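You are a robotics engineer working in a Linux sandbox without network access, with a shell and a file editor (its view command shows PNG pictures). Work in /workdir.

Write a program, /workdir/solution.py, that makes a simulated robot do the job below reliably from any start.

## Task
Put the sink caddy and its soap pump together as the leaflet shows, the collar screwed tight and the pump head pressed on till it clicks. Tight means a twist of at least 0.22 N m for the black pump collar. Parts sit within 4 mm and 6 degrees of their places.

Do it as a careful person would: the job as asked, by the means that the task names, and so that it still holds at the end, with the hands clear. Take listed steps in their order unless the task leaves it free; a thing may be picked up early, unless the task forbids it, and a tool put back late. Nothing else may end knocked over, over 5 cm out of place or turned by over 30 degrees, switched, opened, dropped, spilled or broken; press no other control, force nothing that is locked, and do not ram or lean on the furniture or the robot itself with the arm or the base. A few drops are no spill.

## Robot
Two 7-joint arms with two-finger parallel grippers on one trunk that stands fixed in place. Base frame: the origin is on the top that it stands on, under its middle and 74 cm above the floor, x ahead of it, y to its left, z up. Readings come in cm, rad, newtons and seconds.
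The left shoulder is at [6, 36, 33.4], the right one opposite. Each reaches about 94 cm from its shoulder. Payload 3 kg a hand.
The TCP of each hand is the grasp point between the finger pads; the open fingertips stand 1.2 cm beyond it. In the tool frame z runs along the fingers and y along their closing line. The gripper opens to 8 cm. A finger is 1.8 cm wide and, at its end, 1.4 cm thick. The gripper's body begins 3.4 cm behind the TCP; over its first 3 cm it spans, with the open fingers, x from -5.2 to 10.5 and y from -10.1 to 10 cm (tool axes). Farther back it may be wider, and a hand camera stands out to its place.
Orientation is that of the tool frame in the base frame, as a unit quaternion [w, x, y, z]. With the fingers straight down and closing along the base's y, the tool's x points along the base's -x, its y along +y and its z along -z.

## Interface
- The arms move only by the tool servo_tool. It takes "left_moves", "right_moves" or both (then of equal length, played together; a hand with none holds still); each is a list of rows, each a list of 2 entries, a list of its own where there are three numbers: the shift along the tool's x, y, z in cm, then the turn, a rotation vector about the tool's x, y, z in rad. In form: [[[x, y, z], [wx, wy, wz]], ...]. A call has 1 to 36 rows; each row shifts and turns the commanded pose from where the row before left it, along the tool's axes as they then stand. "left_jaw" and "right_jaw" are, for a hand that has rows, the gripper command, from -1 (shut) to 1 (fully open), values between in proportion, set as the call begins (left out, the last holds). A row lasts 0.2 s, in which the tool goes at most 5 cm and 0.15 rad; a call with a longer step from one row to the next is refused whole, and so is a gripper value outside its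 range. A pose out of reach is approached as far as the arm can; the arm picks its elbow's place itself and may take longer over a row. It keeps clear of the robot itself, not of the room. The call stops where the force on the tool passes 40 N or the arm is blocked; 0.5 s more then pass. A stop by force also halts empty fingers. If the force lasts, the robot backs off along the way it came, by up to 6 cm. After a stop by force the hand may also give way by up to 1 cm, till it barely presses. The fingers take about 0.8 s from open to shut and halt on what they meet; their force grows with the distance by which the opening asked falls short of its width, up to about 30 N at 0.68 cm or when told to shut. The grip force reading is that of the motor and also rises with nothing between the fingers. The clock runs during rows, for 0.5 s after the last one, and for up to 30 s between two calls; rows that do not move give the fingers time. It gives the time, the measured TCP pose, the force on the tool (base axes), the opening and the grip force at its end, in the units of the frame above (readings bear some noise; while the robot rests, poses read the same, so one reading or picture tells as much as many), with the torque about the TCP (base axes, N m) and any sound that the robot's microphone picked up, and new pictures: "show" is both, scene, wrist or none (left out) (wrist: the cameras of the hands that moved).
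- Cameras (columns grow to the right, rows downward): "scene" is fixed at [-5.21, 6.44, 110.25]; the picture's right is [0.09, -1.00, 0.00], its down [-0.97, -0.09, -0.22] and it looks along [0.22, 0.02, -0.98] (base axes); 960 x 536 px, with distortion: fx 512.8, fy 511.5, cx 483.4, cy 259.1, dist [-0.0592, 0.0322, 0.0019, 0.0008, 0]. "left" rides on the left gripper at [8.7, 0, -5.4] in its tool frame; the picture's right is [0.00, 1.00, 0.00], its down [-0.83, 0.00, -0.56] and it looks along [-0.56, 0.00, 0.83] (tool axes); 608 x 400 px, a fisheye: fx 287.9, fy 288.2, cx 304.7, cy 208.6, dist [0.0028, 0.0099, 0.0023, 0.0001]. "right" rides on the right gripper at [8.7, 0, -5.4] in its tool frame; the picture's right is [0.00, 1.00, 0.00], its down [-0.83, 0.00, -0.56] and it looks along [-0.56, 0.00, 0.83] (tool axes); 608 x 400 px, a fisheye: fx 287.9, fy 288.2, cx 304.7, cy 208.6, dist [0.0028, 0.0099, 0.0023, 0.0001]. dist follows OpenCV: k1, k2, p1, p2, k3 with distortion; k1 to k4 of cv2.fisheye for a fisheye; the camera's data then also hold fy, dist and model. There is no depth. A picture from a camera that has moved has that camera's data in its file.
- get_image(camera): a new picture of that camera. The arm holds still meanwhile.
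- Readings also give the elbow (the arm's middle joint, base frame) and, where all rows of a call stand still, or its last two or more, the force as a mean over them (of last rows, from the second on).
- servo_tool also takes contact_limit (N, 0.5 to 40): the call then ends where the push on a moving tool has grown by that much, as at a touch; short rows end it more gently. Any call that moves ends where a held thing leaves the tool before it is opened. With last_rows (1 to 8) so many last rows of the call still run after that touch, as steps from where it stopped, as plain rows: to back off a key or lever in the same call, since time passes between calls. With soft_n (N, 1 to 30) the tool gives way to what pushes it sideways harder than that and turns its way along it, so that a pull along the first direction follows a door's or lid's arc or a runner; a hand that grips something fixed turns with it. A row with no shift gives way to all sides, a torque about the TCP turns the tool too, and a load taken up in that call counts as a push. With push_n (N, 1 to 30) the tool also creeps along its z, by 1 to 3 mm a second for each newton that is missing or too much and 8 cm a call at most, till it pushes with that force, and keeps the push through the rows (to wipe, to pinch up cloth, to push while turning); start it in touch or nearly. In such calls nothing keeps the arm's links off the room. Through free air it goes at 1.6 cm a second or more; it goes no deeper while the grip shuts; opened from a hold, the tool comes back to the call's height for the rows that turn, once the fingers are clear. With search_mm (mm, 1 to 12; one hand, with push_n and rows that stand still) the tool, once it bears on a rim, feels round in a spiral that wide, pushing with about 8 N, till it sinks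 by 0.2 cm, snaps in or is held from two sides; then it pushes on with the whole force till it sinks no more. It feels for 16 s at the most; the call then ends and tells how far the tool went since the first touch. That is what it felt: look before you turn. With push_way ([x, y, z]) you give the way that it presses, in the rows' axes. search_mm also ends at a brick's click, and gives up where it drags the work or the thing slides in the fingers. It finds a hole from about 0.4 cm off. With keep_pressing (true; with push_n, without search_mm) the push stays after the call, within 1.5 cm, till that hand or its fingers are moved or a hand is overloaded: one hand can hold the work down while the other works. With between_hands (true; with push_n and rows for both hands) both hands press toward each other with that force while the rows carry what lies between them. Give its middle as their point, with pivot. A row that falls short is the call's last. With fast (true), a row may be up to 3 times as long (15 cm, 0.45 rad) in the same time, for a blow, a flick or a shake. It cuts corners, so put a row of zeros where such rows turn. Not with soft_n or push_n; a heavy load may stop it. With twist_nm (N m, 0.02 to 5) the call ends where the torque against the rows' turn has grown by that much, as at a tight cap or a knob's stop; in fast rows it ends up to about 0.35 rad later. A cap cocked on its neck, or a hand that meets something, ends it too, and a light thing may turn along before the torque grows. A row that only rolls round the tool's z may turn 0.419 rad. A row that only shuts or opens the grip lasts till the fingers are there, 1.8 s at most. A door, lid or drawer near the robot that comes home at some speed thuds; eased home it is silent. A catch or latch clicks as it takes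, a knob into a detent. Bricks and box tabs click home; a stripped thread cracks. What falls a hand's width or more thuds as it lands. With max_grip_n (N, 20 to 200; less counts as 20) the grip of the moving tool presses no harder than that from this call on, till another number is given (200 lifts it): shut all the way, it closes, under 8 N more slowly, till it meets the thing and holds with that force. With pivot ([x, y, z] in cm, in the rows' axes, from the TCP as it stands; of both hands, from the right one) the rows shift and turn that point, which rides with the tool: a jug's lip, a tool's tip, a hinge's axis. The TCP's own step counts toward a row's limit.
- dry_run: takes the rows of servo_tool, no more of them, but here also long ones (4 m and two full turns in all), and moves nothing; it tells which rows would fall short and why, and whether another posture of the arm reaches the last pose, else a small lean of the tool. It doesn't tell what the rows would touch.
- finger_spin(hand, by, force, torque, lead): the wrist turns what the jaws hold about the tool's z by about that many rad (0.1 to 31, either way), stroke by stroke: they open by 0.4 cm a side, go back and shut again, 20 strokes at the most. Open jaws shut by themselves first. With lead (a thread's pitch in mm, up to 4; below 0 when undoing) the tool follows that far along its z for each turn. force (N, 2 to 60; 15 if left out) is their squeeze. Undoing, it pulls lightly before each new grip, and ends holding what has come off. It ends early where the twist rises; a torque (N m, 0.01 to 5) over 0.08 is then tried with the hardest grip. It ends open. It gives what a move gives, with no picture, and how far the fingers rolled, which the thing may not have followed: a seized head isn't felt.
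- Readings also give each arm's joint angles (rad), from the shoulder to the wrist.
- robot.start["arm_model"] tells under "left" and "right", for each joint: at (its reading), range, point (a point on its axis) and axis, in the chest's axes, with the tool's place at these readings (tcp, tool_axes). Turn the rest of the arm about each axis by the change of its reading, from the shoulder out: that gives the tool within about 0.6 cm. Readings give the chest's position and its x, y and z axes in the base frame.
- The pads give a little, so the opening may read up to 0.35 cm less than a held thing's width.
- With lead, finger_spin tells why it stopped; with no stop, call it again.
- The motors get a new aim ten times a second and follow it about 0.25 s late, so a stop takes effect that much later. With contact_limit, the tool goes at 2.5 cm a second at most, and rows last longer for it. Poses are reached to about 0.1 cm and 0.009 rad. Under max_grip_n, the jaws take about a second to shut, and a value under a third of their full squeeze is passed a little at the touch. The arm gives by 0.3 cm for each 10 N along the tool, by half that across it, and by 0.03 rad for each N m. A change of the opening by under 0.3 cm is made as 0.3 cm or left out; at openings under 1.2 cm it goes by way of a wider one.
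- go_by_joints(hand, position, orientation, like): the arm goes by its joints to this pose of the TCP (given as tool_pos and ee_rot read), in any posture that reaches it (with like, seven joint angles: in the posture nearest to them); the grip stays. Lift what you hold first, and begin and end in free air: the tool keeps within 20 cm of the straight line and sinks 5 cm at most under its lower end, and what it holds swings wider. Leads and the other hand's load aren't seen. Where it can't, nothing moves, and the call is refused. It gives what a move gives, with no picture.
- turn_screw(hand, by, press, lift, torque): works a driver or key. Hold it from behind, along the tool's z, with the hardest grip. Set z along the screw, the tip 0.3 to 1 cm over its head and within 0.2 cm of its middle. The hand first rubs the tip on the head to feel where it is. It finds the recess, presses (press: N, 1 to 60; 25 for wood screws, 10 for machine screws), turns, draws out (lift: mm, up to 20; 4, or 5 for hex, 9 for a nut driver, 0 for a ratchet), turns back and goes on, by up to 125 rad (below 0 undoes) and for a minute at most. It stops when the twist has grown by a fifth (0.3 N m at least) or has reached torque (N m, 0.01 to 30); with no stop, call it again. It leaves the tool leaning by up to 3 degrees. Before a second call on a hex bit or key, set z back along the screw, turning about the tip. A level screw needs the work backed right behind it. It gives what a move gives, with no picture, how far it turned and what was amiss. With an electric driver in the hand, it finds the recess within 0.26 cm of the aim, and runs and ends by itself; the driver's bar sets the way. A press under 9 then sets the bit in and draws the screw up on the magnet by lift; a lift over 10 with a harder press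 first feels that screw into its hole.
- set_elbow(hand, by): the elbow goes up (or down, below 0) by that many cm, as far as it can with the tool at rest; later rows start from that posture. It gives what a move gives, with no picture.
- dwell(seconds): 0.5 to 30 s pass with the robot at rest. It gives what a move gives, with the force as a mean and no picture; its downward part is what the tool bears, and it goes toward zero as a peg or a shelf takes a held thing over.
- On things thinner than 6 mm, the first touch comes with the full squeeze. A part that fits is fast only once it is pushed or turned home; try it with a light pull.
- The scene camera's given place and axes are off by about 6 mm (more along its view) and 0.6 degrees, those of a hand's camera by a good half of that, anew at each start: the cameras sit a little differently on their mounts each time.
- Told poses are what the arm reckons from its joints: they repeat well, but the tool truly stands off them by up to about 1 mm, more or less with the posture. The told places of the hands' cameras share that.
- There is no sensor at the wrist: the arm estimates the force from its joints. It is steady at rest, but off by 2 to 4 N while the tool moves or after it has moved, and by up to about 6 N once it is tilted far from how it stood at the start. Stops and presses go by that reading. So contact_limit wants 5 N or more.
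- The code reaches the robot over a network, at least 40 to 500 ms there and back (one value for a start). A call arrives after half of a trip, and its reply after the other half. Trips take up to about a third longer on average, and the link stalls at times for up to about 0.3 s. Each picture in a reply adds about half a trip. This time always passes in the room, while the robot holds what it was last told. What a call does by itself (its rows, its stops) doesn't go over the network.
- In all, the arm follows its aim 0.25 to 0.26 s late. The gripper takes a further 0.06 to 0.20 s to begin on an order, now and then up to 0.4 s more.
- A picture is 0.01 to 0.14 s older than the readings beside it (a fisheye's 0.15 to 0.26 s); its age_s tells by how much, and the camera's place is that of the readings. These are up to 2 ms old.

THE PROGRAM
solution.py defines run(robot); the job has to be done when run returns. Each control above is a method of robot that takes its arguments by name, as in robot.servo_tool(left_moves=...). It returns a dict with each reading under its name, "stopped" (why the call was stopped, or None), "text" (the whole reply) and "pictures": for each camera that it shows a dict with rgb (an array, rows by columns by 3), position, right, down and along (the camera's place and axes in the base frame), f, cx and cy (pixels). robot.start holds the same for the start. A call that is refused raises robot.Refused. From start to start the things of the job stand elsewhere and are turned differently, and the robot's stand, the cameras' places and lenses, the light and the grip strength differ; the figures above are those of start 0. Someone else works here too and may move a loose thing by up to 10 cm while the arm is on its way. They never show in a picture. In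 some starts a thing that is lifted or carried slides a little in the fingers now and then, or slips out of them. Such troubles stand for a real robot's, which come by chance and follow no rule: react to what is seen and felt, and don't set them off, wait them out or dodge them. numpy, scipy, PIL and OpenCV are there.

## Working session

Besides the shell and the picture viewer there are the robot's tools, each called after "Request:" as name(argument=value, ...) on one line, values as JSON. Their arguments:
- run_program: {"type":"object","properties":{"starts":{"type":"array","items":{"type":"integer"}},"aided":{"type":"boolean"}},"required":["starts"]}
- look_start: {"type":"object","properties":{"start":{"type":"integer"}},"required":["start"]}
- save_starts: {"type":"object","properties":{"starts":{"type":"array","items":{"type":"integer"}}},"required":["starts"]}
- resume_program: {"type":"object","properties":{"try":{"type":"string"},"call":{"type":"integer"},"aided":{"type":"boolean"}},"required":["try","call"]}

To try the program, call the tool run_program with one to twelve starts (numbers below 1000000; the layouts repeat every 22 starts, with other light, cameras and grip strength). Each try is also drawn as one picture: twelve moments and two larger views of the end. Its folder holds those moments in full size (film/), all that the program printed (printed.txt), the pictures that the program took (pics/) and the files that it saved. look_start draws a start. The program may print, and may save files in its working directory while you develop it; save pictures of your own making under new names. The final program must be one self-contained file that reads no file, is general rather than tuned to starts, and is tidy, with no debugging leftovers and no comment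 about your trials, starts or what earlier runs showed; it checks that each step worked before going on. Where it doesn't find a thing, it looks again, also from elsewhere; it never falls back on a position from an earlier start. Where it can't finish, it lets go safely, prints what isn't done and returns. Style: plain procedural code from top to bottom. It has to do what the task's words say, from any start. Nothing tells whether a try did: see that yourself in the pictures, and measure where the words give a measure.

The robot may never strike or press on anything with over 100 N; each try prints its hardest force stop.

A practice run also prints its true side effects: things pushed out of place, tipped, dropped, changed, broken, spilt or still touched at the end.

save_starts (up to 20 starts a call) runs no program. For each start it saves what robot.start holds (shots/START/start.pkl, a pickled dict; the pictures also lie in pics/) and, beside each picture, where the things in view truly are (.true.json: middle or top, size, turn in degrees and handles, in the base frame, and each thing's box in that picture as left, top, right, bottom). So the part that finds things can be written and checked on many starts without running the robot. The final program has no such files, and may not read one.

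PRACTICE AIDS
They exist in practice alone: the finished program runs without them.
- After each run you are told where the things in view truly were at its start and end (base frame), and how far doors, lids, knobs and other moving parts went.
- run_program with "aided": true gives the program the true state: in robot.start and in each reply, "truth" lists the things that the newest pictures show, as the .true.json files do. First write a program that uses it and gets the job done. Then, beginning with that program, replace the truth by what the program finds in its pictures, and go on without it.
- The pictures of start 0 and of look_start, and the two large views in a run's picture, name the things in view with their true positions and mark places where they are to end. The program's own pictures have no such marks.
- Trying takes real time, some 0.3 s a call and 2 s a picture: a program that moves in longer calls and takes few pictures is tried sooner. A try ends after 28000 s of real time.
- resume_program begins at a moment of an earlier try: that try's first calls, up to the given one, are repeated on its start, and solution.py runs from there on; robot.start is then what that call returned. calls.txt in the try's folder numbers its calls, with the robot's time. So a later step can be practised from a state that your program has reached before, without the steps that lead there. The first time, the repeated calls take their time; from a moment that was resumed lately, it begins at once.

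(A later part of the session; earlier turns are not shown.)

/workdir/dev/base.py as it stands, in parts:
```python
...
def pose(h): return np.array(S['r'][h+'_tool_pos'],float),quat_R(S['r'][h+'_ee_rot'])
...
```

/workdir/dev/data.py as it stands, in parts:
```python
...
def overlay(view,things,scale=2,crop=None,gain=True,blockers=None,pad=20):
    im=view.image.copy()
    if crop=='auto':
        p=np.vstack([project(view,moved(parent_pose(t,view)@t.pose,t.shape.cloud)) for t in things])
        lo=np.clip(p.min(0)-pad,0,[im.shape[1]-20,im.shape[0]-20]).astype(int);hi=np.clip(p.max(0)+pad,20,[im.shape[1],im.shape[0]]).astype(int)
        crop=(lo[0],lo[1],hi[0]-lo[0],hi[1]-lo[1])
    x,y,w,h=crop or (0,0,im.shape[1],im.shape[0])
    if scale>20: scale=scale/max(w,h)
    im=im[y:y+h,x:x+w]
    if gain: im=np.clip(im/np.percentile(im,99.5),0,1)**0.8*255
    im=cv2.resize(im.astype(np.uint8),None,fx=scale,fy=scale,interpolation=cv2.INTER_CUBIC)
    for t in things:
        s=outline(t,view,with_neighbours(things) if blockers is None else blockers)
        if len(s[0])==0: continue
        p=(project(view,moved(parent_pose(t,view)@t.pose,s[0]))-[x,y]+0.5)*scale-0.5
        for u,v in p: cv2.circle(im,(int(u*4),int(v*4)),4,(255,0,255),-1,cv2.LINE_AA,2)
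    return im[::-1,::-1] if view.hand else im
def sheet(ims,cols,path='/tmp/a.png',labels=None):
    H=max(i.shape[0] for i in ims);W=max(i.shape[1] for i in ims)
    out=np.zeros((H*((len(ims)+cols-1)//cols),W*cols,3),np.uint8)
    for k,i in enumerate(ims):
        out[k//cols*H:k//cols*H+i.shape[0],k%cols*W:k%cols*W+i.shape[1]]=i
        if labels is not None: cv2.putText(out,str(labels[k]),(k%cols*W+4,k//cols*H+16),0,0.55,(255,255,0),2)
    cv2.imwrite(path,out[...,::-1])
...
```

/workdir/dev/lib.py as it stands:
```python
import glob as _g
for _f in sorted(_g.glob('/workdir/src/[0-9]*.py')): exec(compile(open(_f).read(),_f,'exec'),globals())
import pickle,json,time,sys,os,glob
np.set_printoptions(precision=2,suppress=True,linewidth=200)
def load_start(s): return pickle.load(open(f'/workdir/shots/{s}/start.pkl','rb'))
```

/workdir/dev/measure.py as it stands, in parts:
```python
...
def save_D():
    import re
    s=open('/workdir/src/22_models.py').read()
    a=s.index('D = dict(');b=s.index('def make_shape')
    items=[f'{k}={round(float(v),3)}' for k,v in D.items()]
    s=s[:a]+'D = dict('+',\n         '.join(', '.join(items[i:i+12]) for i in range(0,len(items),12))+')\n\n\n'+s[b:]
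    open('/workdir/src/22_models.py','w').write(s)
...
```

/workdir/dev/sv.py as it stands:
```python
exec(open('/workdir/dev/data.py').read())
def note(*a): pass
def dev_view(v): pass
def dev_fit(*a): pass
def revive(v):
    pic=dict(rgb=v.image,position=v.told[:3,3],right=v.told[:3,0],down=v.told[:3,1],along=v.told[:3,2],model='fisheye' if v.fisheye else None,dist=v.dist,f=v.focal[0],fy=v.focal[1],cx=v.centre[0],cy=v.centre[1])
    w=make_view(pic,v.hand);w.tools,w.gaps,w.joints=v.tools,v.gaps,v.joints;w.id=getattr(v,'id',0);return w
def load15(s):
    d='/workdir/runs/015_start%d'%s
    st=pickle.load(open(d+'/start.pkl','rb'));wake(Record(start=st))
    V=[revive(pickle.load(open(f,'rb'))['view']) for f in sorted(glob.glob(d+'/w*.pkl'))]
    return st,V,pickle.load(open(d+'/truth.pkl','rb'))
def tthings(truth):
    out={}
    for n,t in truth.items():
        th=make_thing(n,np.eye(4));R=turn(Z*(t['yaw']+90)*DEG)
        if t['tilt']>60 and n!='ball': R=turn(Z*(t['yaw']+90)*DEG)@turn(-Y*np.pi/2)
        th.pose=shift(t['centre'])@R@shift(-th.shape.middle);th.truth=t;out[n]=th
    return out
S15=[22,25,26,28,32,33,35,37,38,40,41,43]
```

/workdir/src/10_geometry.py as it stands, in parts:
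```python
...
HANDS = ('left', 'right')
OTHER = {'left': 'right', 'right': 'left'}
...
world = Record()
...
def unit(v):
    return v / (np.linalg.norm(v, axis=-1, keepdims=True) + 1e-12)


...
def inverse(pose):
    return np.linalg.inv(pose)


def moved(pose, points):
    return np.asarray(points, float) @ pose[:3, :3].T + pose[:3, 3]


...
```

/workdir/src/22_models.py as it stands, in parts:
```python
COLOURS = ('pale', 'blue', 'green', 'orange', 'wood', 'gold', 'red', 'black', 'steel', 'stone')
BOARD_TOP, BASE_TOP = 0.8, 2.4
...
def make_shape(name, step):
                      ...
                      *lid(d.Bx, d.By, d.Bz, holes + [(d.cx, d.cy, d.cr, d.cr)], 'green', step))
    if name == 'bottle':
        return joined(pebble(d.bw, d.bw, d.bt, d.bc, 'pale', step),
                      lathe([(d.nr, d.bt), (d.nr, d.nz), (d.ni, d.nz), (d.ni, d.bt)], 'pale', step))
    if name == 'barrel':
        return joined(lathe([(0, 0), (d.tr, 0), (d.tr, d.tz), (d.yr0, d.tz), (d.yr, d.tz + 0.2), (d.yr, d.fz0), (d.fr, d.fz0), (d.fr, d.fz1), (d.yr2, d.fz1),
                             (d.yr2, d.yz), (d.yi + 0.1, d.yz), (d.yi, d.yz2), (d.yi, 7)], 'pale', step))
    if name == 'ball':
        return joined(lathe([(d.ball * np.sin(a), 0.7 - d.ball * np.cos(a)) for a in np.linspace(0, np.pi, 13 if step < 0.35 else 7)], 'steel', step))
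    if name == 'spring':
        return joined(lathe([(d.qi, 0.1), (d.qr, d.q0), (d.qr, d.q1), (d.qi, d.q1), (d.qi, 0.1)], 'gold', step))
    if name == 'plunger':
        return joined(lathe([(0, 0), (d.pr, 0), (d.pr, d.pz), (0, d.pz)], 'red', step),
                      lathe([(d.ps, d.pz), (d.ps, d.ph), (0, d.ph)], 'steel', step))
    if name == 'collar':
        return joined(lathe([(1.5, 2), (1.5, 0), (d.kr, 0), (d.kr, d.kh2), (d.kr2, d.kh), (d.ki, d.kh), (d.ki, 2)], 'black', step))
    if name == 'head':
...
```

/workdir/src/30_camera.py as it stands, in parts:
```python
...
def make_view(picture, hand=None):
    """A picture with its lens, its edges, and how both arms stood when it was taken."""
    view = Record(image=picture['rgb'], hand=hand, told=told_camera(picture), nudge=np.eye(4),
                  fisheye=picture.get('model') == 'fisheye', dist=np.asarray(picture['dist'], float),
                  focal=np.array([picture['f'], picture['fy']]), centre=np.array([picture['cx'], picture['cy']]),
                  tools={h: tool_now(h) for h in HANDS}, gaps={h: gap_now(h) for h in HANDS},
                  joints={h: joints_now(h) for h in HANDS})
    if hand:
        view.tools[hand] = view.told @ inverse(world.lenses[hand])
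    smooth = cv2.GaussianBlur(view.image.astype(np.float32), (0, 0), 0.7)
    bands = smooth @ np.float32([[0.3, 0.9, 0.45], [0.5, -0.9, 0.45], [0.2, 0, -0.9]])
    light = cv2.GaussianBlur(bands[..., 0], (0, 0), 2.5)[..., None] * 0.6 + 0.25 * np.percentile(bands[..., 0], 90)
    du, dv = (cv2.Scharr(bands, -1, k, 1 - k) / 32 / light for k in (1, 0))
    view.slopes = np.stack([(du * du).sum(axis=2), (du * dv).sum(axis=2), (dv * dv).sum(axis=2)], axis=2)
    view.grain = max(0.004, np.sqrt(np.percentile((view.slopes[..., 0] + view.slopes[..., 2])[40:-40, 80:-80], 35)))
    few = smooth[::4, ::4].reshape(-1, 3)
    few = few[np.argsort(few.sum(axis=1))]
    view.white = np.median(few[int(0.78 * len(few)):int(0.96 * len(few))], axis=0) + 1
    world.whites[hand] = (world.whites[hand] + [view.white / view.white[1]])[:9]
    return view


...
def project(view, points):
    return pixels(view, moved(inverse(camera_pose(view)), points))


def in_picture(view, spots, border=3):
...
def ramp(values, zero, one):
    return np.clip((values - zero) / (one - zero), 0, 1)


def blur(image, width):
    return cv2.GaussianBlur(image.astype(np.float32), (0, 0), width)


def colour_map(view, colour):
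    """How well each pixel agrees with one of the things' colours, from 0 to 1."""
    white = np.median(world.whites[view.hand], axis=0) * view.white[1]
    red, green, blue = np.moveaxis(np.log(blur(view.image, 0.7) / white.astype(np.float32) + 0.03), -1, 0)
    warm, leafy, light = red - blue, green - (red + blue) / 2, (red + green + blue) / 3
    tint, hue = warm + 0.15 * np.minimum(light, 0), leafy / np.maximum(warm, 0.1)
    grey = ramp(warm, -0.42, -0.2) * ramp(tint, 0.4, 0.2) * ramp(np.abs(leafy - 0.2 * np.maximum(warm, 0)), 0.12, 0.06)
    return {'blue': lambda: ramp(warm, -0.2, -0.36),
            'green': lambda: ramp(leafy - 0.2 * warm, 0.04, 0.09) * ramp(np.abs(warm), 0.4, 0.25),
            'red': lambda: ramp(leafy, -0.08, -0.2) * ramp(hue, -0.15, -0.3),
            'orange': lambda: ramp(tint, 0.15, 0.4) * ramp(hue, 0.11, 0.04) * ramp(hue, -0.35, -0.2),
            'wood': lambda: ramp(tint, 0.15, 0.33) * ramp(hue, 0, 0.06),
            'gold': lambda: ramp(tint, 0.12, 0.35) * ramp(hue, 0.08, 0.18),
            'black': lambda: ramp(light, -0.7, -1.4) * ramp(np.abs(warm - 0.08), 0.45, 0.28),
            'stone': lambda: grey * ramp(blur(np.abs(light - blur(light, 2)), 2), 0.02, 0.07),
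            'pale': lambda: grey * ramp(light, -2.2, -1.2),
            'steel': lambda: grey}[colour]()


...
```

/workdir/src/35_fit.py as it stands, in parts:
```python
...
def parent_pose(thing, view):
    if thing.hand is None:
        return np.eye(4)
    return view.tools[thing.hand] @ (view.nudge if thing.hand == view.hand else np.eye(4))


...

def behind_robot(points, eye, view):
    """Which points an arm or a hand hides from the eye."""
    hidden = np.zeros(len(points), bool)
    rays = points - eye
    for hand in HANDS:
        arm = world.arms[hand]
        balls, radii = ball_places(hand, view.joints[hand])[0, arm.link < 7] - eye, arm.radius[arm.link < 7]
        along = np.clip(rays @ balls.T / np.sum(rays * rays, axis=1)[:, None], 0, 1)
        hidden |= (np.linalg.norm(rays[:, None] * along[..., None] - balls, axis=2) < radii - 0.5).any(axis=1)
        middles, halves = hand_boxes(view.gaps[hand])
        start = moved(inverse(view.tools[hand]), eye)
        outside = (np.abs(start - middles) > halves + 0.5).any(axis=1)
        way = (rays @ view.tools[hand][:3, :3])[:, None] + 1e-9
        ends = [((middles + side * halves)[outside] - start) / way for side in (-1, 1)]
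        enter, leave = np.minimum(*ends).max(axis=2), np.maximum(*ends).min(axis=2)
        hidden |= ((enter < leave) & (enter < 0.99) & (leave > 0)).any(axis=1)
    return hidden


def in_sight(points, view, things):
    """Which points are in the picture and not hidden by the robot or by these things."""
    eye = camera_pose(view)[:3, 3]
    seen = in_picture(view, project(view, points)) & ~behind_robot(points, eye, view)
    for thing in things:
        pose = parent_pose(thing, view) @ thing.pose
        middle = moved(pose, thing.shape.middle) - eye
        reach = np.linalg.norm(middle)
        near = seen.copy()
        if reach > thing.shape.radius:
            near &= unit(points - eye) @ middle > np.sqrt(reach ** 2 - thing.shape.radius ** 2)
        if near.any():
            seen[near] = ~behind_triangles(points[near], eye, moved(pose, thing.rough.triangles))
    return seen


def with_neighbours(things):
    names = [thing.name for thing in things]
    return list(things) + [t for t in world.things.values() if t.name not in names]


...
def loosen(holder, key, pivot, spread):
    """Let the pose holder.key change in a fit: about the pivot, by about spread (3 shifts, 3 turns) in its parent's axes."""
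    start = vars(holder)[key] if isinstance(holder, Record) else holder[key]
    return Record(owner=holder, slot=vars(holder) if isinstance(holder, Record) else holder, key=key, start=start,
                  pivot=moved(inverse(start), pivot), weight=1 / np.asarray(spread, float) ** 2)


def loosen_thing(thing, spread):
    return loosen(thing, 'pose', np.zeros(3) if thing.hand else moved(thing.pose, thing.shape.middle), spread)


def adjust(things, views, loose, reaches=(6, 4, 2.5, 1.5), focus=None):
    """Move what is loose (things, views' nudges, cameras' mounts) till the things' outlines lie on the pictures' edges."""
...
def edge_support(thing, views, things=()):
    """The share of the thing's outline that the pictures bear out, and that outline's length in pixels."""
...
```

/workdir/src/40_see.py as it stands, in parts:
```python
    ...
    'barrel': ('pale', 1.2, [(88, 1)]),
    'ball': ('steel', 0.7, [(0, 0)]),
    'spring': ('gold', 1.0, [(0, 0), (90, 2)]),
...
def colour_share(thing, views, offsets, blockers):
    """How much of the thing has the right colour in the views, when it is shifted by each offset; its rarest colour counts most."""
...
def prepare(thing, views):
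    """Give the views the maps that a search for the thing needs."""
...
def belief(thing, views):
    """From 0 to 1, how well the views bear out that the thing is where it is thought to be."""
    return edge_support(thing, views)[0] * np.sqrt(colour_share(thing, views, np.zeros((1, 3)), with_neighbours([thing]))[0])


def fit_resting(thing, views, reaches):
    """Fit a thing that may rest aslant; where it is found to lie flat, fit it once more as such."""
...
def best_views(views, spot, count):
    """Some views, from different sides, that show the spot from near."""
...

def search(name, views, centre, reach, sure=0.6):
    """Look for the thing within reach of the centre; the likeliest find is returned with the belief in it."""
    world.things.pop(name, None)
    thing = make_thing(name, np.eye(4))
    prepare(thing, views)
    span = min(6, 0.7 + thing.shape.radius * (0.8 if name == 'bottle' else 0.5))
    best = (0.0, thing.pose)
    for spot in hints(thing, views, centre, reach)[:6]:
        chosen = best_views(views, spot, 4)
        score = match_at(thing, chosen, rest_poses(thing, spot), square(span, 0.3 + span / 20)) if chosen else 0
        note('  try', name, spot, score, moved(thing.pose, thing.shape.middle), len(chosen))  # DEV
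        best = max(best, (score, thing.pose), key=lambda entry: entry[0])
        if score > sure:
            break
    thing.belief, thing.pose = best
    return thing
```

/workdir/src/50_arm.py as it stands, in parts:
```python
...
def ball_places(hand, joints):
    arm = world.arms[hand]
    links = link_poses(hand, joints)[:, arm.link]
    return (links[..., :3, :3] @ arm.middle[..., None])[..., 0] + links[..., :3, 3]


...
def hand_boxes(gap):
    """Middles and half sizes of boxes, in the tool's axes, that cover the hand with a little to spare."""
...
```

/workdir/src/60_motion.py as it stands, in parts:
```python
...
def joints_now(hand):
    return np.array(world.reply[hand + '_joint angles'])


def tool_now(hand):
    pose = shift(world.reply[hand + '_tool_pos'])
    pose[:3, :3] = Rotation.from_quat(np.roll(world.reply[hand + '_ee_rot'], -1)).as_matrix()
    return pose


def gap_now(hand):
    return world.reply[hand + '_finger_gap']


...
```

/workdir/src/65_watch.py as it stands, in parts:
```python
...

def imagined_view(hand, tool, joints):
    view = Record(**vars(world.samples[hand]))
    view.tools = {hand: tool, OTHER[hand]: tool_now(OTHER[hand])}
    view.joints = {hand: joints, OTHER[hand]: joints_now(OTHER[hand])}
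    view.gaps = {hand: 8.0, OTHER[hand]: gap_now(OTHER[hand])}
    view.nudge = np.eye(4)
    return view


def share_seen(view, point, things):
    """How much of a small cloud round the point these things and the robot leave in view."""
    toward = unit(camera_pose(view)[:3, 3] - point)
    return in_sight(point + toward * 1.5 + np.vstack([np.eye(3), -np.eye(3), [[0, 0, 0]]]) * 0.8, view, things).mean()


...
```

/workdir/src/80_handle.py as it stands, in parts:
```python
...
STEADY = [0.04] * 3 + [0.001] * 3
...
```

```bash
cd /workdir; python - <<'E'
p='src/35_fit.py';s=open(p).read()
a=s.index('def behind_robot');b=s.index('def in_sight')
s=s[:a]+'''def behind_robot(points, eye, view):
    """Which points an arm or a hand hides from the eye."""
    hidden = np.zeros(len(points), bool)
    rays = points - eye
    ways = unit(rays)
    for hand in HANDS:
        links = world.arms[hand].link < 7
        balls, radii = view.balls[hand][links] - eye, world.arms[hand].radius[links] - 0.5
        front = np.sqrt(np.maximum(np.sum(balls * balls, axis=1) - radii ** 2, 0.01))
        hidden |= ((ways @ balls.T > front) & (np.linalg.norm(rays, axis=1)[:, None] > front)).any(axis=1)
        middles, halves = view.boxes[hand]
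        start = moved(inverse(view.tools[hand]), eye)
        way = rays @ view.tools[hand][:3, :3] + 1e-9
        front = np.sqrt(np.maximum(np.sum((middles - start) ** 2 - halves ** 2, axis=1), 0))
        ray, box = np.nonzero((unit(way) @ (middles - start).T > front) & (np.abs(start - middles) > halves + 0.5).any(axis=1))
        one, two = ((middles[box] + side * halves[box] - start) / way[ray] for side in (-1, 1))
        enter, leave = np.minimum(one, two).max(axis=1), np.maximum(one, two).min(axis=1)
        hidden[ray[(enter < leave) & (enter < 0.99) & (leave > 0)]] = True
    return hidden


'''+s[b:]
s=s.replace('''        pose = parent_pose(thing, view) @ thing.pose
        middle = moved(pose, thing.shape.middle) - eye
        reach = np.linalg.norm(middle)
        near = seen.copy()
        if reach > thing.shape.radius:
            near &= unit(points - eye) @ middle > np.sqrt(reach ** 2 - thing.shape.radius ** 2)
''','''        pose = parent_pose(thing, view) @ thing.pose
        middle = moved(pose, thing.shape.middle) - eye
        front = middle @ middle - thing.shape.radius ** 2
        near = seen & (ways @ middle > (np.sqrt(front) if front > 0 else -np.inf))
''').replace("    seen = in_picture(view, project(view, points)) & ~behind_robot(points, eye, view)\n","    ways = unit(points - eye)\n    seen = in_picture(view, project(view, points)) & ~behind_robot(points, eye, view)\n")
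open(p,'w').write(s)
p='src/30_camera.py';s=open(p).read()
s=s.replace("""gaps={h: gap_now(h) for h in HANDS},
                  joints={h: joints_now(h) for h in HANDS})""","""boxes={h: hand_boxes(gap_now(h)) for h in HANDS},
                  balls={h: ball_places(h, joints_now(h))[0] for h in HANDS})""")
open(p,'w').write(s)
p='src/65_watch.py';s=open(p).read()
a=s.index('def imagined_view');b=s.index('def share_seen')
s=s[:a]+'''def imagined_view(hand, tool, joints):
    other = OTHER[hand]
    view = Record(**vars(world.samples[hand]))
    view.tools = {hand: tool, other: tool_now(other)}
    view.balls = {hand: ball_places(hand, joints)[0], other: ball_places(other, joints_now(other))[0]}
    view.boxes = {hand: hand_boxes(8), other: hand_boxes(gap_now(other))}
    return view


'''+s[b:]
open(p,'w').write(s)
p='dev/sv.py';s=open(p).read()
s=s.replace("w.tools,w.gaps,w.joints=v.tools,v.gaps,v.joints;w.id=getattr(v,'id',0);return w","""w.tools=v.tools;w.id=getattr(v,'id',0)
    if hasattr(v,'gaps'): w.boxes={h:hand_boxes(v.gaps[h]) for h in HANDS};w.balls={h:ball_places(h,v.joints[h])[0] for h in HANDS}
    else: w.boxes,w.balls=v.boxes,v.balls
    return w""")
s+='''def calib15(s):
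    st,V,tr=load15(s);world.things=T=tthings(tr);world.origin=T['base'].pose[:3,3]*[1,1,0]
    big=[T[n] for n in ('base',*BOARDS)]
    loose=[loosen_thing(t,[1,1,0.03,0.001,0.001,0.03]) for t in big]+[loosen(world.mounts,h,world.lenses[h][:3,3],[0.3]*3+[0.006]*3) for h in HANDS]
    loose+=[loosen(v,'nudge',np.zeros(3),STEADY) for v in V[1:]];adjust(big,V[1:],loose,(8,5,3,2))
    return st,V,tr
'''
open(p,'w').write(s)
p='dev/data.py';s=open(p).read()
s=s.replace("im=view.image.copy()","im=view.image.astype(np.float32)")
open(p,'w').write(s)
E
cat > /tmp/s6.py <<'E'
exec(open('/workdir/dev/sv.py').read())
ims=[];lab=[]
for s in S15:
    st,V,tr=calib15(s);t=world.things[sys.argv[1]]
    ch=best_views(V[1:],t.pose[:3,3]+Z,4);fit_resting(t,ch,(3,2,1.5));prepare(t,ch)
    for v in (ch*4)[:4]:
        ims.append(overlay(v,[t],140,'auto',pad=8));lab.append('%d %.2f'%(s,belief(t,[v])))
    print(s,moved(t.pose,t.shape.middle)-tr[t.name]['centre'],edge_support(t,ch),belief(t,ch))
sheet(ims,12,labels=lab)
E
time python /tmp/s6.py ball
```

```text
22 [-0.    0.35 -0.04] (np.float64(0.3535171337840536), np.float64(138.3163471330118)) 0.27190336690724093
25 [ 0.05  0.04 -0.04] (np.float64(0.4039927281214012), np.float64(169.43411535188739)) 0.40094373694443664
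26 [-0.04  0.18 -0.04] (np.float64(0.25194455746244626), np.float64(97.01536596460528)) 0.2472379250566464
28 [ 0.33 -0.   -0.05] (np.float64(0.31742397013086093), np.float64(150.7070377962718)) 0.2765908678025565
32 [ 0.22  0.05 -0.04] (np.float64(0.39001261345533295), np.float64(145.11498733416164)) 0.35130753179994034
33 [-0.1   0.24 -0.04] (np.float64(0.4308881502680423), np.float64(174.85364073081328)) 0.39319042553944694
35 [ 0.04 -0.04 -0.05] (np.float64(0.3704338968615873), np.float64(139.33554577249478)) 0.33972694046954405
37 [ 0.06  0.01 -0.04] (np.float64(0.6966176721202991), np.float64(138.30216916676366)) 0.6953267150037972
38 [ 0.19  0.14 -0.04] (np.float64(0.42278789131822464), np.float64(152.69247227957342)) 0.38788037953131244
40 [ 0.05 -0.   -0.05] (np.float64(0.3606296557900543), np.float64(153.51031031248704)) 0.3188298196572927
41 [ 0.07  0.01 -0.04] (np.float64(0.5356886212812851), np.float64(164.4666275532733)) 0.5321178863167443
43 [ 0.09  0.17 -0.05] (np.float64(0.504398854657531), np.float64(151.9522012217774)) 0.46099469134202886
real	0m45.294s
user	1m14.989s
sys	0m0.987s
```

View /tmp/a.png

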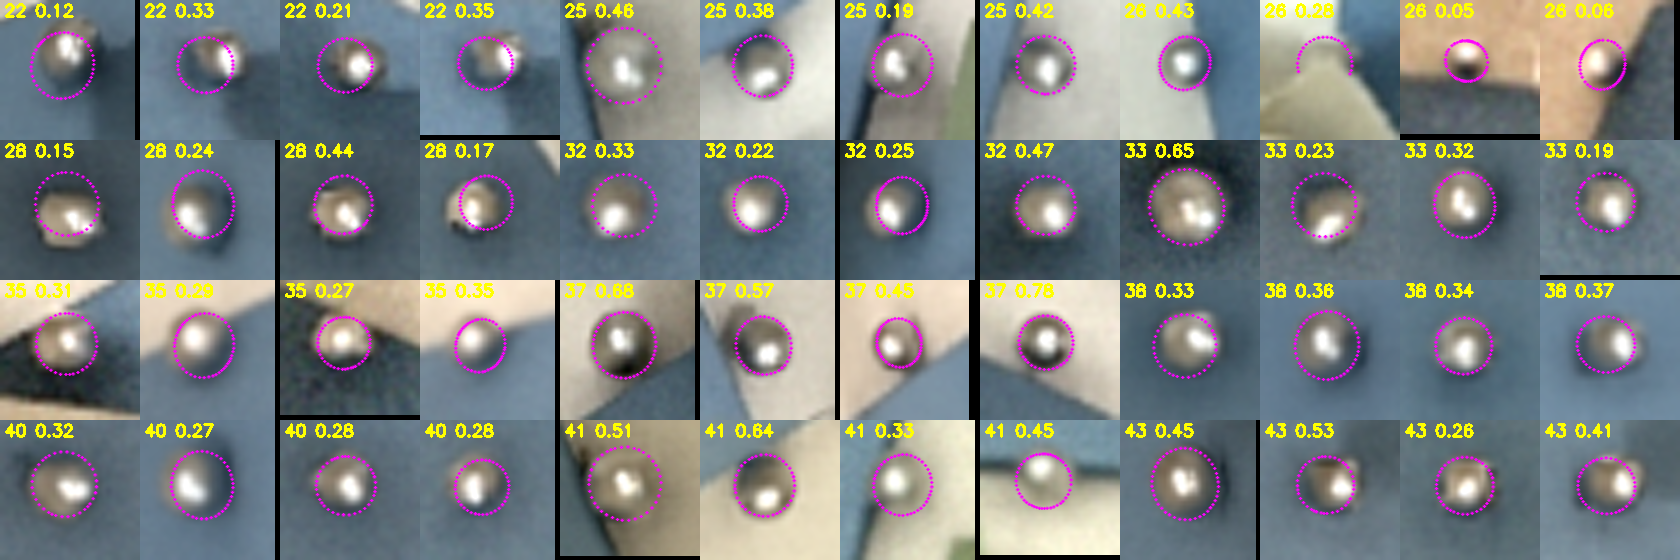

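```bash
cd /workdir; python - <<'E'
p='src/30_camera.py';s=open(p).read()
s=s.replace("""            'pale': lambda""","""            'glint': lambda: np.maximum(glints(light, 1.4), glints(light, 3.5)) * blur(grey, 1.5),
            'pale': lambda""")
s=s.replace('''def colour_map(''','''def glints(light, width):
    """From 0 to 1, how near each pixel is to a bright spot of about this width."""
    smooth = blur(light, width)
    uu, uv, vv = (cv2.Sobel(smooth, -1, k, 2 - k) / 4 for k in (2, 1, 0))
    peak = -(uu + vv) / 2 - np.hypot((uu - vv) / 2, uv)
    return cv2.dilate(ramp(peak * width ** 2, 0.015, 0.06), np.ones((int(width * 4) | 1,) * 2, np.uint8))


def colour_map(''')
open(p,'w').write(s)
p='src/22_models.py';s=open(p).read()
s=s.replace("'steel', 'stone')","'steel', 'glint', 'stone')").replace("else 7)], 'steel', step))","else 7)], 'glint', step))")
open(p,'w').write(s)
p='src/40_see.py';s=open(p).read()
s=s.replace("'ball': ('steel', 0.7,","'ball': ('glint', 1.0,")
s=s.replace('''    return edge_support(thing, views)[0] * np.sqrt(colour_share(thing, views, np.zeros((1, 3)), with_neighbours([thing]))[0])
''','''    edges, colour = edge_support(thing, views)[0], colour_share(thing, views, np.zeros((1, 3)), with_neighbours([thing]))[0]
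    return np.sqrt(edges) * colour * 1.3 if thing.kind == 'ball' else edges * np.sqrt(colour)
''')
s=s.replace("def search(name, views, centre, reach, sure=0.6):","def search(name, views, centre, reach, sure=0.5):")
open(p,'w').write(s)
E
export OPENBLAS_NUM_THREADS=1; (python /tmp/s5.py 22 25 26 28 32 33 > /tmp/o1 2>&1 & python /tmp/s5.py 35 37 38 40 41 43 > /tmp/o2 2>&1; wait); cat /tmp/o1 /tmp/o2 | sed 's/ t0\/0//g; s/  */ /g'
```

```text
22 base b0.80 [-0.51 1.89 0. ] | base b0.56 | pump board b0.52 | caddy board b0.43 | 10s | cup b0.78 2s | grid b0.68 t13/13 4s | brush b0.62 2s | stone b0.75 1s | collar b0.77 t15/16 2s | spring b0.65 1s | plunger b0.46 1s | head b0.67 2s | bottle b0.77 t14/14 3s | ball b0.68 [-25.51 8.4 -0.84] 1s
25 base b0.84 [-0.61 0.12 -0.01] | base b0.45 [0.04 0.41 0.07] | pump board b0.62 | caddy board b0.36 [-0.37 0.13 0.06] | 9s | cup b0.70 1s | grid b0.62 t8/8 3s | brush b0.56 2s | stone b0.57 t14/11 2s | collar b0.78 1s | spring b0.60 1s | plunger b0.53 2s | head b0.47 11s | bottle b0.58 [ 0.45 0.23 -0.69] t2/0 12s | ball b0.67 t0/39 1s
26 base b0.83 [-0.6 0.51 -0. ] | base b0.50 | pump board b0.45 [ 0.16 -0.25 -0.02] | caddy board b0.43 | 8s | cup b0.71 2s | grid b0.73 4s | brush b0.60 2s | stone b0.59 1s | collar b0.79 1s | spring b0.65 t2/0 1s | plunger b0.55 t94/95 2s | head b0.54 2s | bottle b0.74 4s | ball b0.53 [ 3.53 -18.55 -0.87] t29/0 1s
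28 base b0.76 [ 1.1 -0.8 -0. ] | base b0.45 [-0.24 -0.3 -0.03] | pump board b0.44 [ 0.33 0.11 -0.05] | caddy board b0.46 | 8s | cup b0.67 2s | grid b0.68 4s | brush b0.53 2s | stone b0.66 1s | collar b0.77 t19/21 2s | spring b0.53 1s | plunger b0.24 1s | head b0.65 2s | bottle b0.79 5s | ball b0.53 [ 0.32 -0.01 -0.05] 1s
32 base b0.82 | base b0.60 | pump board b0.56 [ 0.07 -0.36 -0.09] | caddy board b0.43 [ 0.43 -0.09 -0.08] | 9s | cup b0.75 1s | grid b0.75 2s | brush b0.56 2s | stone b0.53 t13/14 2s | collar b0.66 1s | spring b0.59 1s | plunger b0.37 1s | head b0.43 13s | bottle b0.70 4s | ball b0.64 1s
33 base b0.75 [-1.12 1.59 0. ] | base b0.51 [-0.08 -0.34 -0.01] | pump board b0.45 [-0.3 -0.25 0.01] | caddy board b0.33 | 8s | cup b0.69 1s | grid b0.67 2s | brush b0.54 2s | stone b0.59 2s | collar b0.68 2s | spring b0.69 1s | plunger b0.35 2s | head b0.42 13s | bottle b0.58 [ 0.34 0.14 -0.6 ] t1/0 4s | ball b0.66 1s
35 base b0.88 [ 0.34 -1.54 -0. ] | base b0.46 [-0.34 0.18 0.03] | pump board b0.49 [-0.52 0.18 0.03] | caddy board b0.31 [ 0.4 -0.01 0.02] | 10s | cup b0.62 t12/13 3s | grid b0.62 t6/5 4s | brush b0.56 2s | stone b0.55 2s | collar b0.73 t15/16 2s | spring b0.55 1s | plunger b0.52 t94/95 2s | head b0.61 2s | bottle b0.80 4s | ball b0.58 1s
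37 base b0.81 [ 0.2 -0.44 0. ] | base b0.59 | pump board b0.55 | caddy board b0.52 | 8s | cup b0.67 2s | grid b0.70 t6/6 3s | brush b0.65 3s | stone b0.68 1s | collar b0.71 t14/14 1s | spring b0.67 1s | plunger b0.36 1s | head b0.54 11s | bottle b0.76 7s | ball b0.95 1s
38 base b0.83 [-0.03 0.44 -0. ] | base b0.57 [ 0.17 -0.75 -0.02] t1/0 | pump board b0.42 [-0.07 -0.28 0.08] | caddy board b0.42 [ 0.48 -0.41 -0.07] | 9s | cup b0.64 1s | grid b0.70 3s | brush b0.58 2s | stone b0.61 2s | collar b0.76 2s | spring b0.57 1s | plunger b0.52 t94/95 2s | head b0.62 3s | bottle b0.65 t90/90 6s | ball b0.65 1s
40 base b0.81 [-0.36 1.15 -0. ] | base b0.53 [-0.26 0.41 -0.06] | pump board b0.51 [-0.1 0.26 -0.1 ] | caddy board b0.35 | 8s | cup b0.75 1s | grid b0.74 3s | brush b0.60 2s | stone b0.54 1s | collar b0.64 1s | spring b0.57 1s | plunger b0.41 t94/95 2s | head b0.48 t22/23 13s | bottle b0.69 5s | ball b0.56 1s
41 base b0.80 [ 0.21 -0.55 0.01] | base b0.49 | pump board b0.54 [ 0.11 -0.4 -0.16] | caddy board b0.23 [-0.66 0.2 0.01] | 8s | cup b0.73 2s | grid b0.76 3s | brush b0.57 2s | stone b0.52 1s | collar b0.82 1s | spring b0.55 t90/90 1s | plunger b0.31 1s | head b0.64 2s | bottle b0.78 4s | ball b0.56 [-19.72 3.02 -0.04] t0/1 1s
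43 base b0.76 [-1.03 0.96 0.01] | base b0.50 [-0.29 -0.53 0.01] | pump board b0.50 [-0.25 -0.31 0.02] | caddy board b0.43 [-0.38 0.23 -0.05] | 8s | cup b0.69 2s | grid b0.72 3s | brush b0.48 t90/90 2s | stone b0.66 1s | collar b0.69 1s | spring b0.64 1s | plunger b0.52 2s | head b0.59 2s | bottle b0.70 t10/9 3s | ball b0.64 1s
```

```bash
cd /workdir; cat > /tmp/s7.py <<'E'
exec(open('/workdir/dev/sv.py').read())
ims=[];lab=[]
def note(*a): print(*[round(float(x),2) if isinstance(x,(float,np.floating)) else x for x in a])
for s,n in ((22,'ball'),(26,'ball'),(41,'ball'),(25,'bottle'),(33,'bottle')):
    st,V,tr=calib15(s)
    for m in ('collar','spring','plunger','head','bottle'):
        if m!=n: world.things[m]=search(m,V[1:],np.array(tr[m]['centre']),4) if 0 else world.things[m]
    print(s,tr[n]['centre'])
    t=search(n,V[1:],world.origin+[0,30,0],34,2 if n=='ball' else 0.5) ;world.things[n]=t
    ch=best_views(V[1:],t.pose[:3,3]+Z,4)
    for v in (ch*4)[:4]:
        ims.append(overlay(v,[t],300,'auto',pad=20));lab.append('%d %.2f'%(s,belief(t,[v])))
sheet(ims,4,labels=lab)
E
OPENBLAS_NUM_THREADS=1 python /tmp/s7.py
```

```text
22 [49.2, 31.7, 1.5]
  try ball [23.11 40.3   1.  ] 0.67 [23.68 40.14  0.66] 4
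  try ball [23.61 33.8   1.  ] 0.5 [23.85 34.35  1.21] 4
  try ball [49.11 31.8   1.8 ] 0.42 [49.2  32.05  1.46] 4
  try ball [36.61 43.8   1.8 ] 0.0 [36.61 43.8   1.46] 4
  try ball [40.61 49.3   1.  ] 0.19 [40.   49.96  0.66] 2
  try ball [32.11 45.8   1.  ] 0.0 [32.11 45.8   0.66] 4
26 [43.6, 56.3, 1.5]
  try ball [47.61 37.8   1.  ] 0.45 [47.12 36.72  0.66] 4
  try ball [43.11 56.3   1.8 ] 0.41 [43.98 57.15  0.64] 4
  try ball [34.11 31.3   1.  ] 0.32 [34.25 31.34  0.66] 4
  try ball [37.11 30.3   1.  ] 0.0 [37.11 30.3   0.66] 4
  try ball [51.61 33.8   1.  ] 0.0 [51.61 33.8   0.66] 3
  try ball [10.11 45.3   1.  ] 0.34 [ 8.76 45.57  0.66] 4
41 [42.1, 27.6, 0.7]
  try ball [22.11 30.8   1.  ] 0.56 [22.35 30.58  0.66] 4
  try ball [42.11 27.3   1.  ] 0.81 [42.17 27.61  0.66] 4
  try ball [22.11 50.3   1.  ] 0.0 [22.11 50.3   0.66] 4
  try ball [22.11 47.3   1.  ] 0.35 [22.48 47.8   1.09] 4
  try ball [10.11 45.8   1.  ] 0.35 [10.06 45.98  0.66] 3
  try ball [51.11 31.8   1.  ] 0.22 [51.45 31.04  0.63] 4
25 [43.1, 52.9, 6.6]
  try bottle [48.11 35.8   5.  ] 0.45 [54.15 34.59  6.14] 4
  try bottle [33.11 19.8   5.  ] 0.11 [39.3  21.28  2.8 ] 4
  try bottle [47.61 54.3   5.  ] 0.61 [43.5  53.09  5.96] 1
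33 [43.9, 47.6, 6.6]
  try bottle [50.11 45.3   5.  ] 0.58 [44.21 47.73  6.02] 3
```

View /tmp/a.png

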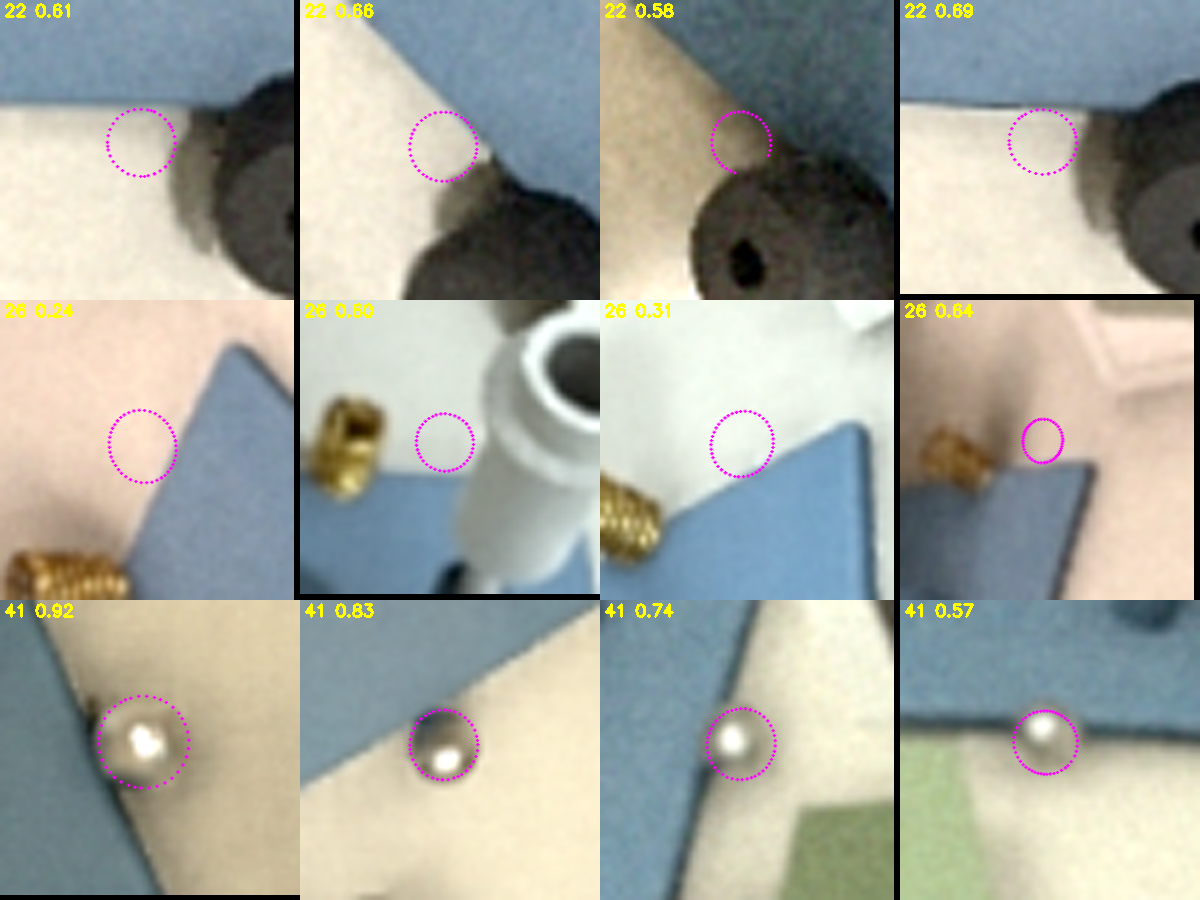

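Request:
run_program(starts=[33,34,29], aided=true)

```text
start 33: the program ran to its end; ended at 182 s after 78 calls; force stops 0; side effects: none; picture: runs/016_start33/film.png
truly, at the start (base frame, cm): square soap bottle middle [43.9, 47.6, 6.6], turned -9.0 degrees; white pump barrel middle [40.3, 37.6, 6.7], turned -90.0 degrees; steel valve ball middle [28.5, 36.3, 1.5], turned -61.0 degrees; pump spring middle [38.2, 49.4, 1.9], turned -51.0 degrees; pump plunger middle [44.4, 38.8, 3.0], turned -1.0 degrees; square rail post middle [42.1, -7.5, 7.5], turned 1.0 degrees; square rail post middle [42.2, -13.9, 7.5], turned 1.0 degrees; steel cloth rail middle [31.3, -21.9, 2.7], turned -89.0 degrees; slatted drip grid middle [7.5, -18.2, 0.7], turned 87.0 degrees; scouring stone middle [19.1, -8.9, 2.1], turned 135.0 degrees; orange brush cup middle [30.4, -6.0, 2.9], turned 129.0 degrees; wooden palm brush middle [32.0, -15.1, 4.5], turned 120.0 degrees; black pump collar middle [22.4, 59.4, 1.4], turned 66.0 degrees; steel pump head middle [19.3, 41.7, 2.0], turned 154.0 degrees; caddy leaflet middle [58.3, 20.8, 13.3], turned -89.0 degrees; blue pump board middle [31.8, 44.8, 2.5], turned -90.0 degrees
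truly, at the end (base frame, cm): square soap bottle middle [43.9, 47.6, 6.6], turned -9.0 degrees; white pump barrel middle [40.3, 37.6, 6.7], turned -90.0 degrees; steel valve ball middle [28.5, 36.3, 1.5], turned -61.0 degrees; pump spring middle [38.2, 49.4, 1.9], turned -51.0 degrees; pump plunger middle [44.4, 38.8, 3.0], turned -1.0 degrees; square rail post middle [42.1, -7.5, 7.5], turned 1.0 degrees; square rail post middle [42.2, -13.9, 7.5], turned 1.0 degrees; steel cloth rail middle [31.3, -21.9, 2.7], turned -89.0 degrees; slatted drip grid middle [7.7, -18.2, 0.7], turned 87.0 degrees; scouring stone middle [19.1, -8.9, 2.1], turned 135.0 degrees; orange brush cup middle [27.2, 7.0, 3.1], turned -135.0 degrees; wooden palm brush middle [32.0, -15.1, 4.5], turned 120.0 degrees; black pump collar middle [22.4, 59.4, 1.4], turned 66.0 degrees; steel pump head middle [19.3, 41.7, 2.0], turned 154.0 degrees; blue caddy board middle [32.7, -13.8, 1.4], turned -89.0 degrees; caddy leaflet middle [58.3, 20.8, 13.3], turned -89.0 degrees
Traceback (most recent call last):
  File "solution.py", line 1624, in run
    try: steps(robot)
         ~~~~~^^^^^^^
  File "solution.py", line 1841, in steps
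    dev_mark('grid');lay('grid',-5.25,2.45,2.8)
                     ~~~^^^^^^^^^^^^^^^^^^^^^^^
  File "solution.py", line 1758, in lay
    pick(th,plan);hand=plan.hand
    ~~~~^^^^^^^^^
  File "solution.py", line 1414, in pick
    raise Trouble(f'the {thing.name} was not gripped')
<run_path>.Trouble: the grid was not gripped

start 34: the program ran to its end; ended at 272 s after 156 calls; force stops 0; side effects: none; picture: runs/016_start34/film.png
truly, at the start (base frame, cm): square soap bottle middle [32.3, 40.4, 6.6], turned 172.0 degrees; white pump barrel middle [45.3, 22.6, 6.7], turned -90.0 degrees; steel valve ball middle [43.0, 26.7, 1.5], turned 40.0 degrees; pump spring middle [40.9, 17.5, 1.1], turned -139.0 degrees; pump plunger middle [35.0, 23.6, 3.0], turned 24.0 degrees; square rail post middle [47.6, -25.2, 7.5], turned 1.0 degrees; square rail post middle [47.7, -31.6, 7.5], turned 1.0 degrees; steel cloth rail middle [36.9, -39.7, 2.7], turned -89.0 degrees; slatted drip grid middle [25.9, -23.9, 1.5], turned 2.0 degrees; scouring stone middle [29.1, -33.8, 2.1], turned 1.0 degrees; orange brush cup middle [40.1, -21.4, 2.9], turned 14.0 degrees; wooden palm brush middle [39.2, -32.8, 4.5], turned -89.0 degrees; black pump collar middle [25.3, 26.6, 2.2], turned 86.0 degrees; steel pump head middle [18.8, 40.6, 1.2], turned 15.0 degrees; caddy leaflet middle [63.7, 2.3, 13.3], turned -90.0 degrees; blue pump board middle [36.8, 29.8, 2.5], turned -90.0 degrees
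truly, at the end (base frame, cm): square soap bottle middle [32.3, 40.4, 6.6], turned 172.0 degrees; white pump barrel middle [45.3, 22.6, 6.7], turned -90.0 degrees; steel valve ball middle [43.0, 26.7, 1.5], turned 40.0 degrees; pump spring middle [40.9, 17.5, 1.1], turned -139.0 degrees; pump plunger middle [35.0, 23.6, 3.0], turned 24.0 degrees; square rail post middle [47.6, -25.2, 7.5], turned 1.0 degrees; square rail post middle [47.7, -31.6, 7.5], turned 1.0 degrees; steel cloth rail middle [35.8, -39.7, 2.7], turned -89.0 degrees; slatted drip grid middle [32.2, 1.6, 2.5], turned -90.0 degrees; scouring stone middle [31.3, 1.5, 4.5], turned -91.0 degrees; orange brush cup middle [32.2, -8.0, 3.1], turned 0.0 degrees; wooden palm brush middle [32.3, -8.1, 5.2], turned -180.0 degrees; black pump collar middle [25.3, 26.6, 2.2], turned 86.0 degrees; steel pump head middle [18.8, 40.6, 1.2], turned 15.0 degrees; green caddy base middle [34.0, 0.8, 1.2], turned -90.0 degrees; blue caddy board middle [38.2, -31.6, 1.4], turned -89.0 degrees

start 29: the program ran to its end; ended at 39 s after 18 calls; force stops 0; side effects: none; picture: runs/016_start29/film.png
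truly, at the start (base frame, cm): square soap bottle middle [40.9, 34.1, 6.6], turned 17.0 degrees; white pump barrel middle [45.3, 22.6, 6.7], turned -90.0 degrees; steel valve ball middle [50.2, 23.0, 1.5], turned 168.0 degrees; pump spring middle [40.1, 17.3, 1.1], turned 179.0 degrees; pump plunger middle [34.3, 39.9, 3.0], turned 79.0 degrees; square rail post middle [47.8, -21.9, 7.5], turned -2.0 degrees; square rail post middle [47.6, -28.3, 7.5], turned -2.0 degrees; steel cloth rail middle [36.3, -35.9, 2.7], turned -92.0 degrees; slatted drip grid middle [28.7, -23.1, 1.5], turned -178.0 degrees; scouring stone middle [17.0, -21.0, 1.3], turned -63.0 degrees; orange brush cup middle [38.0, -21.5, 2.9], turned 152.0 degrees; wooden palm brush middle [39.1, -29.1, 4.5], turned -92.0 degrees; black pump collar middle [20.1, 28.2, 1.4], turned 113.0 degrees; steel pump head middle [25.9, 43.5, 1.2], turned -2.0 degrees; caddy leaflet middle [63.5, 0.8, 13.3], turned -90.0 degrees; blue pump board middle [36.8, 29.8, 2.5], turned -90.0 degrees
truly, at the end (base frame, cm): square soap bottle middle [40.9, 34.1, 6.6], turned 17.0 degrees; white pump barrel middle [45.3, 22.6, 6.7], turned -90.0 degrees; steel valve ball middle [50.2, 23.0, 1.5], turned 168.0 degrees; pump spring middle [40.1, 17.3, 1.1], turned 179.0 degrees; pump plunger middle [34.3, 39.9, 3.0], turned 79.0 degrees; square rail post middle [47.8, -21.9, 7.5], turned -2.0 degrees; square rail post middle [47.6, -28.3, 7.5], turned -2.0 degrees; steel cloth rail middle [36.3, -35.9, 2.7], turned -92.0 degrees; slatted drip grid middle [28.7, -23.1, 1.5], turned -178.0 degrees; scouring stone middle [17.0, -21.0, 1.3], turned -63.0 degrees; orange brush cup middle [38.0, -21.5, 2.9], turned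 152.0 degrees; wooden palm brush middle [39.1, -29.1, 4.5], turned -92.0 degrees; black pump collar middle [20.1, 28.2, 1.4], turned 113.0 degrees; steel pump head middle [25.9, 43.5, 1.2], turned -2.0 degrees; blue caddy board middle [38.1, -27.8, 1.4], turned -92.0 degrees; blue pump board middle [36.8, 29.8, 2.5], turned -90.0 degrees
Traceback (most recent call last):
  File "solution.py", line 1624, in run
    try: steps(robot)
         ~~~~~^^^^^^^
  File "solution.py", line 1828, in steps
    set_jaws(hand,3.5);travel(hand,b.chain[0],b.joints[0]);servo(hand,[tool],step=1,contact_limit=8);f0=force_now(hand);set_jaws(hand,0)
                       ~~~~~~^^^^^^^^^^^^^^^^^^^^^^^^^^^^^
  File "solution.py", line 1132, in travel
    raise Trouble(f'no free way for the {hand} arm')
<run_path>.Trouble: no free way for the right arm
```

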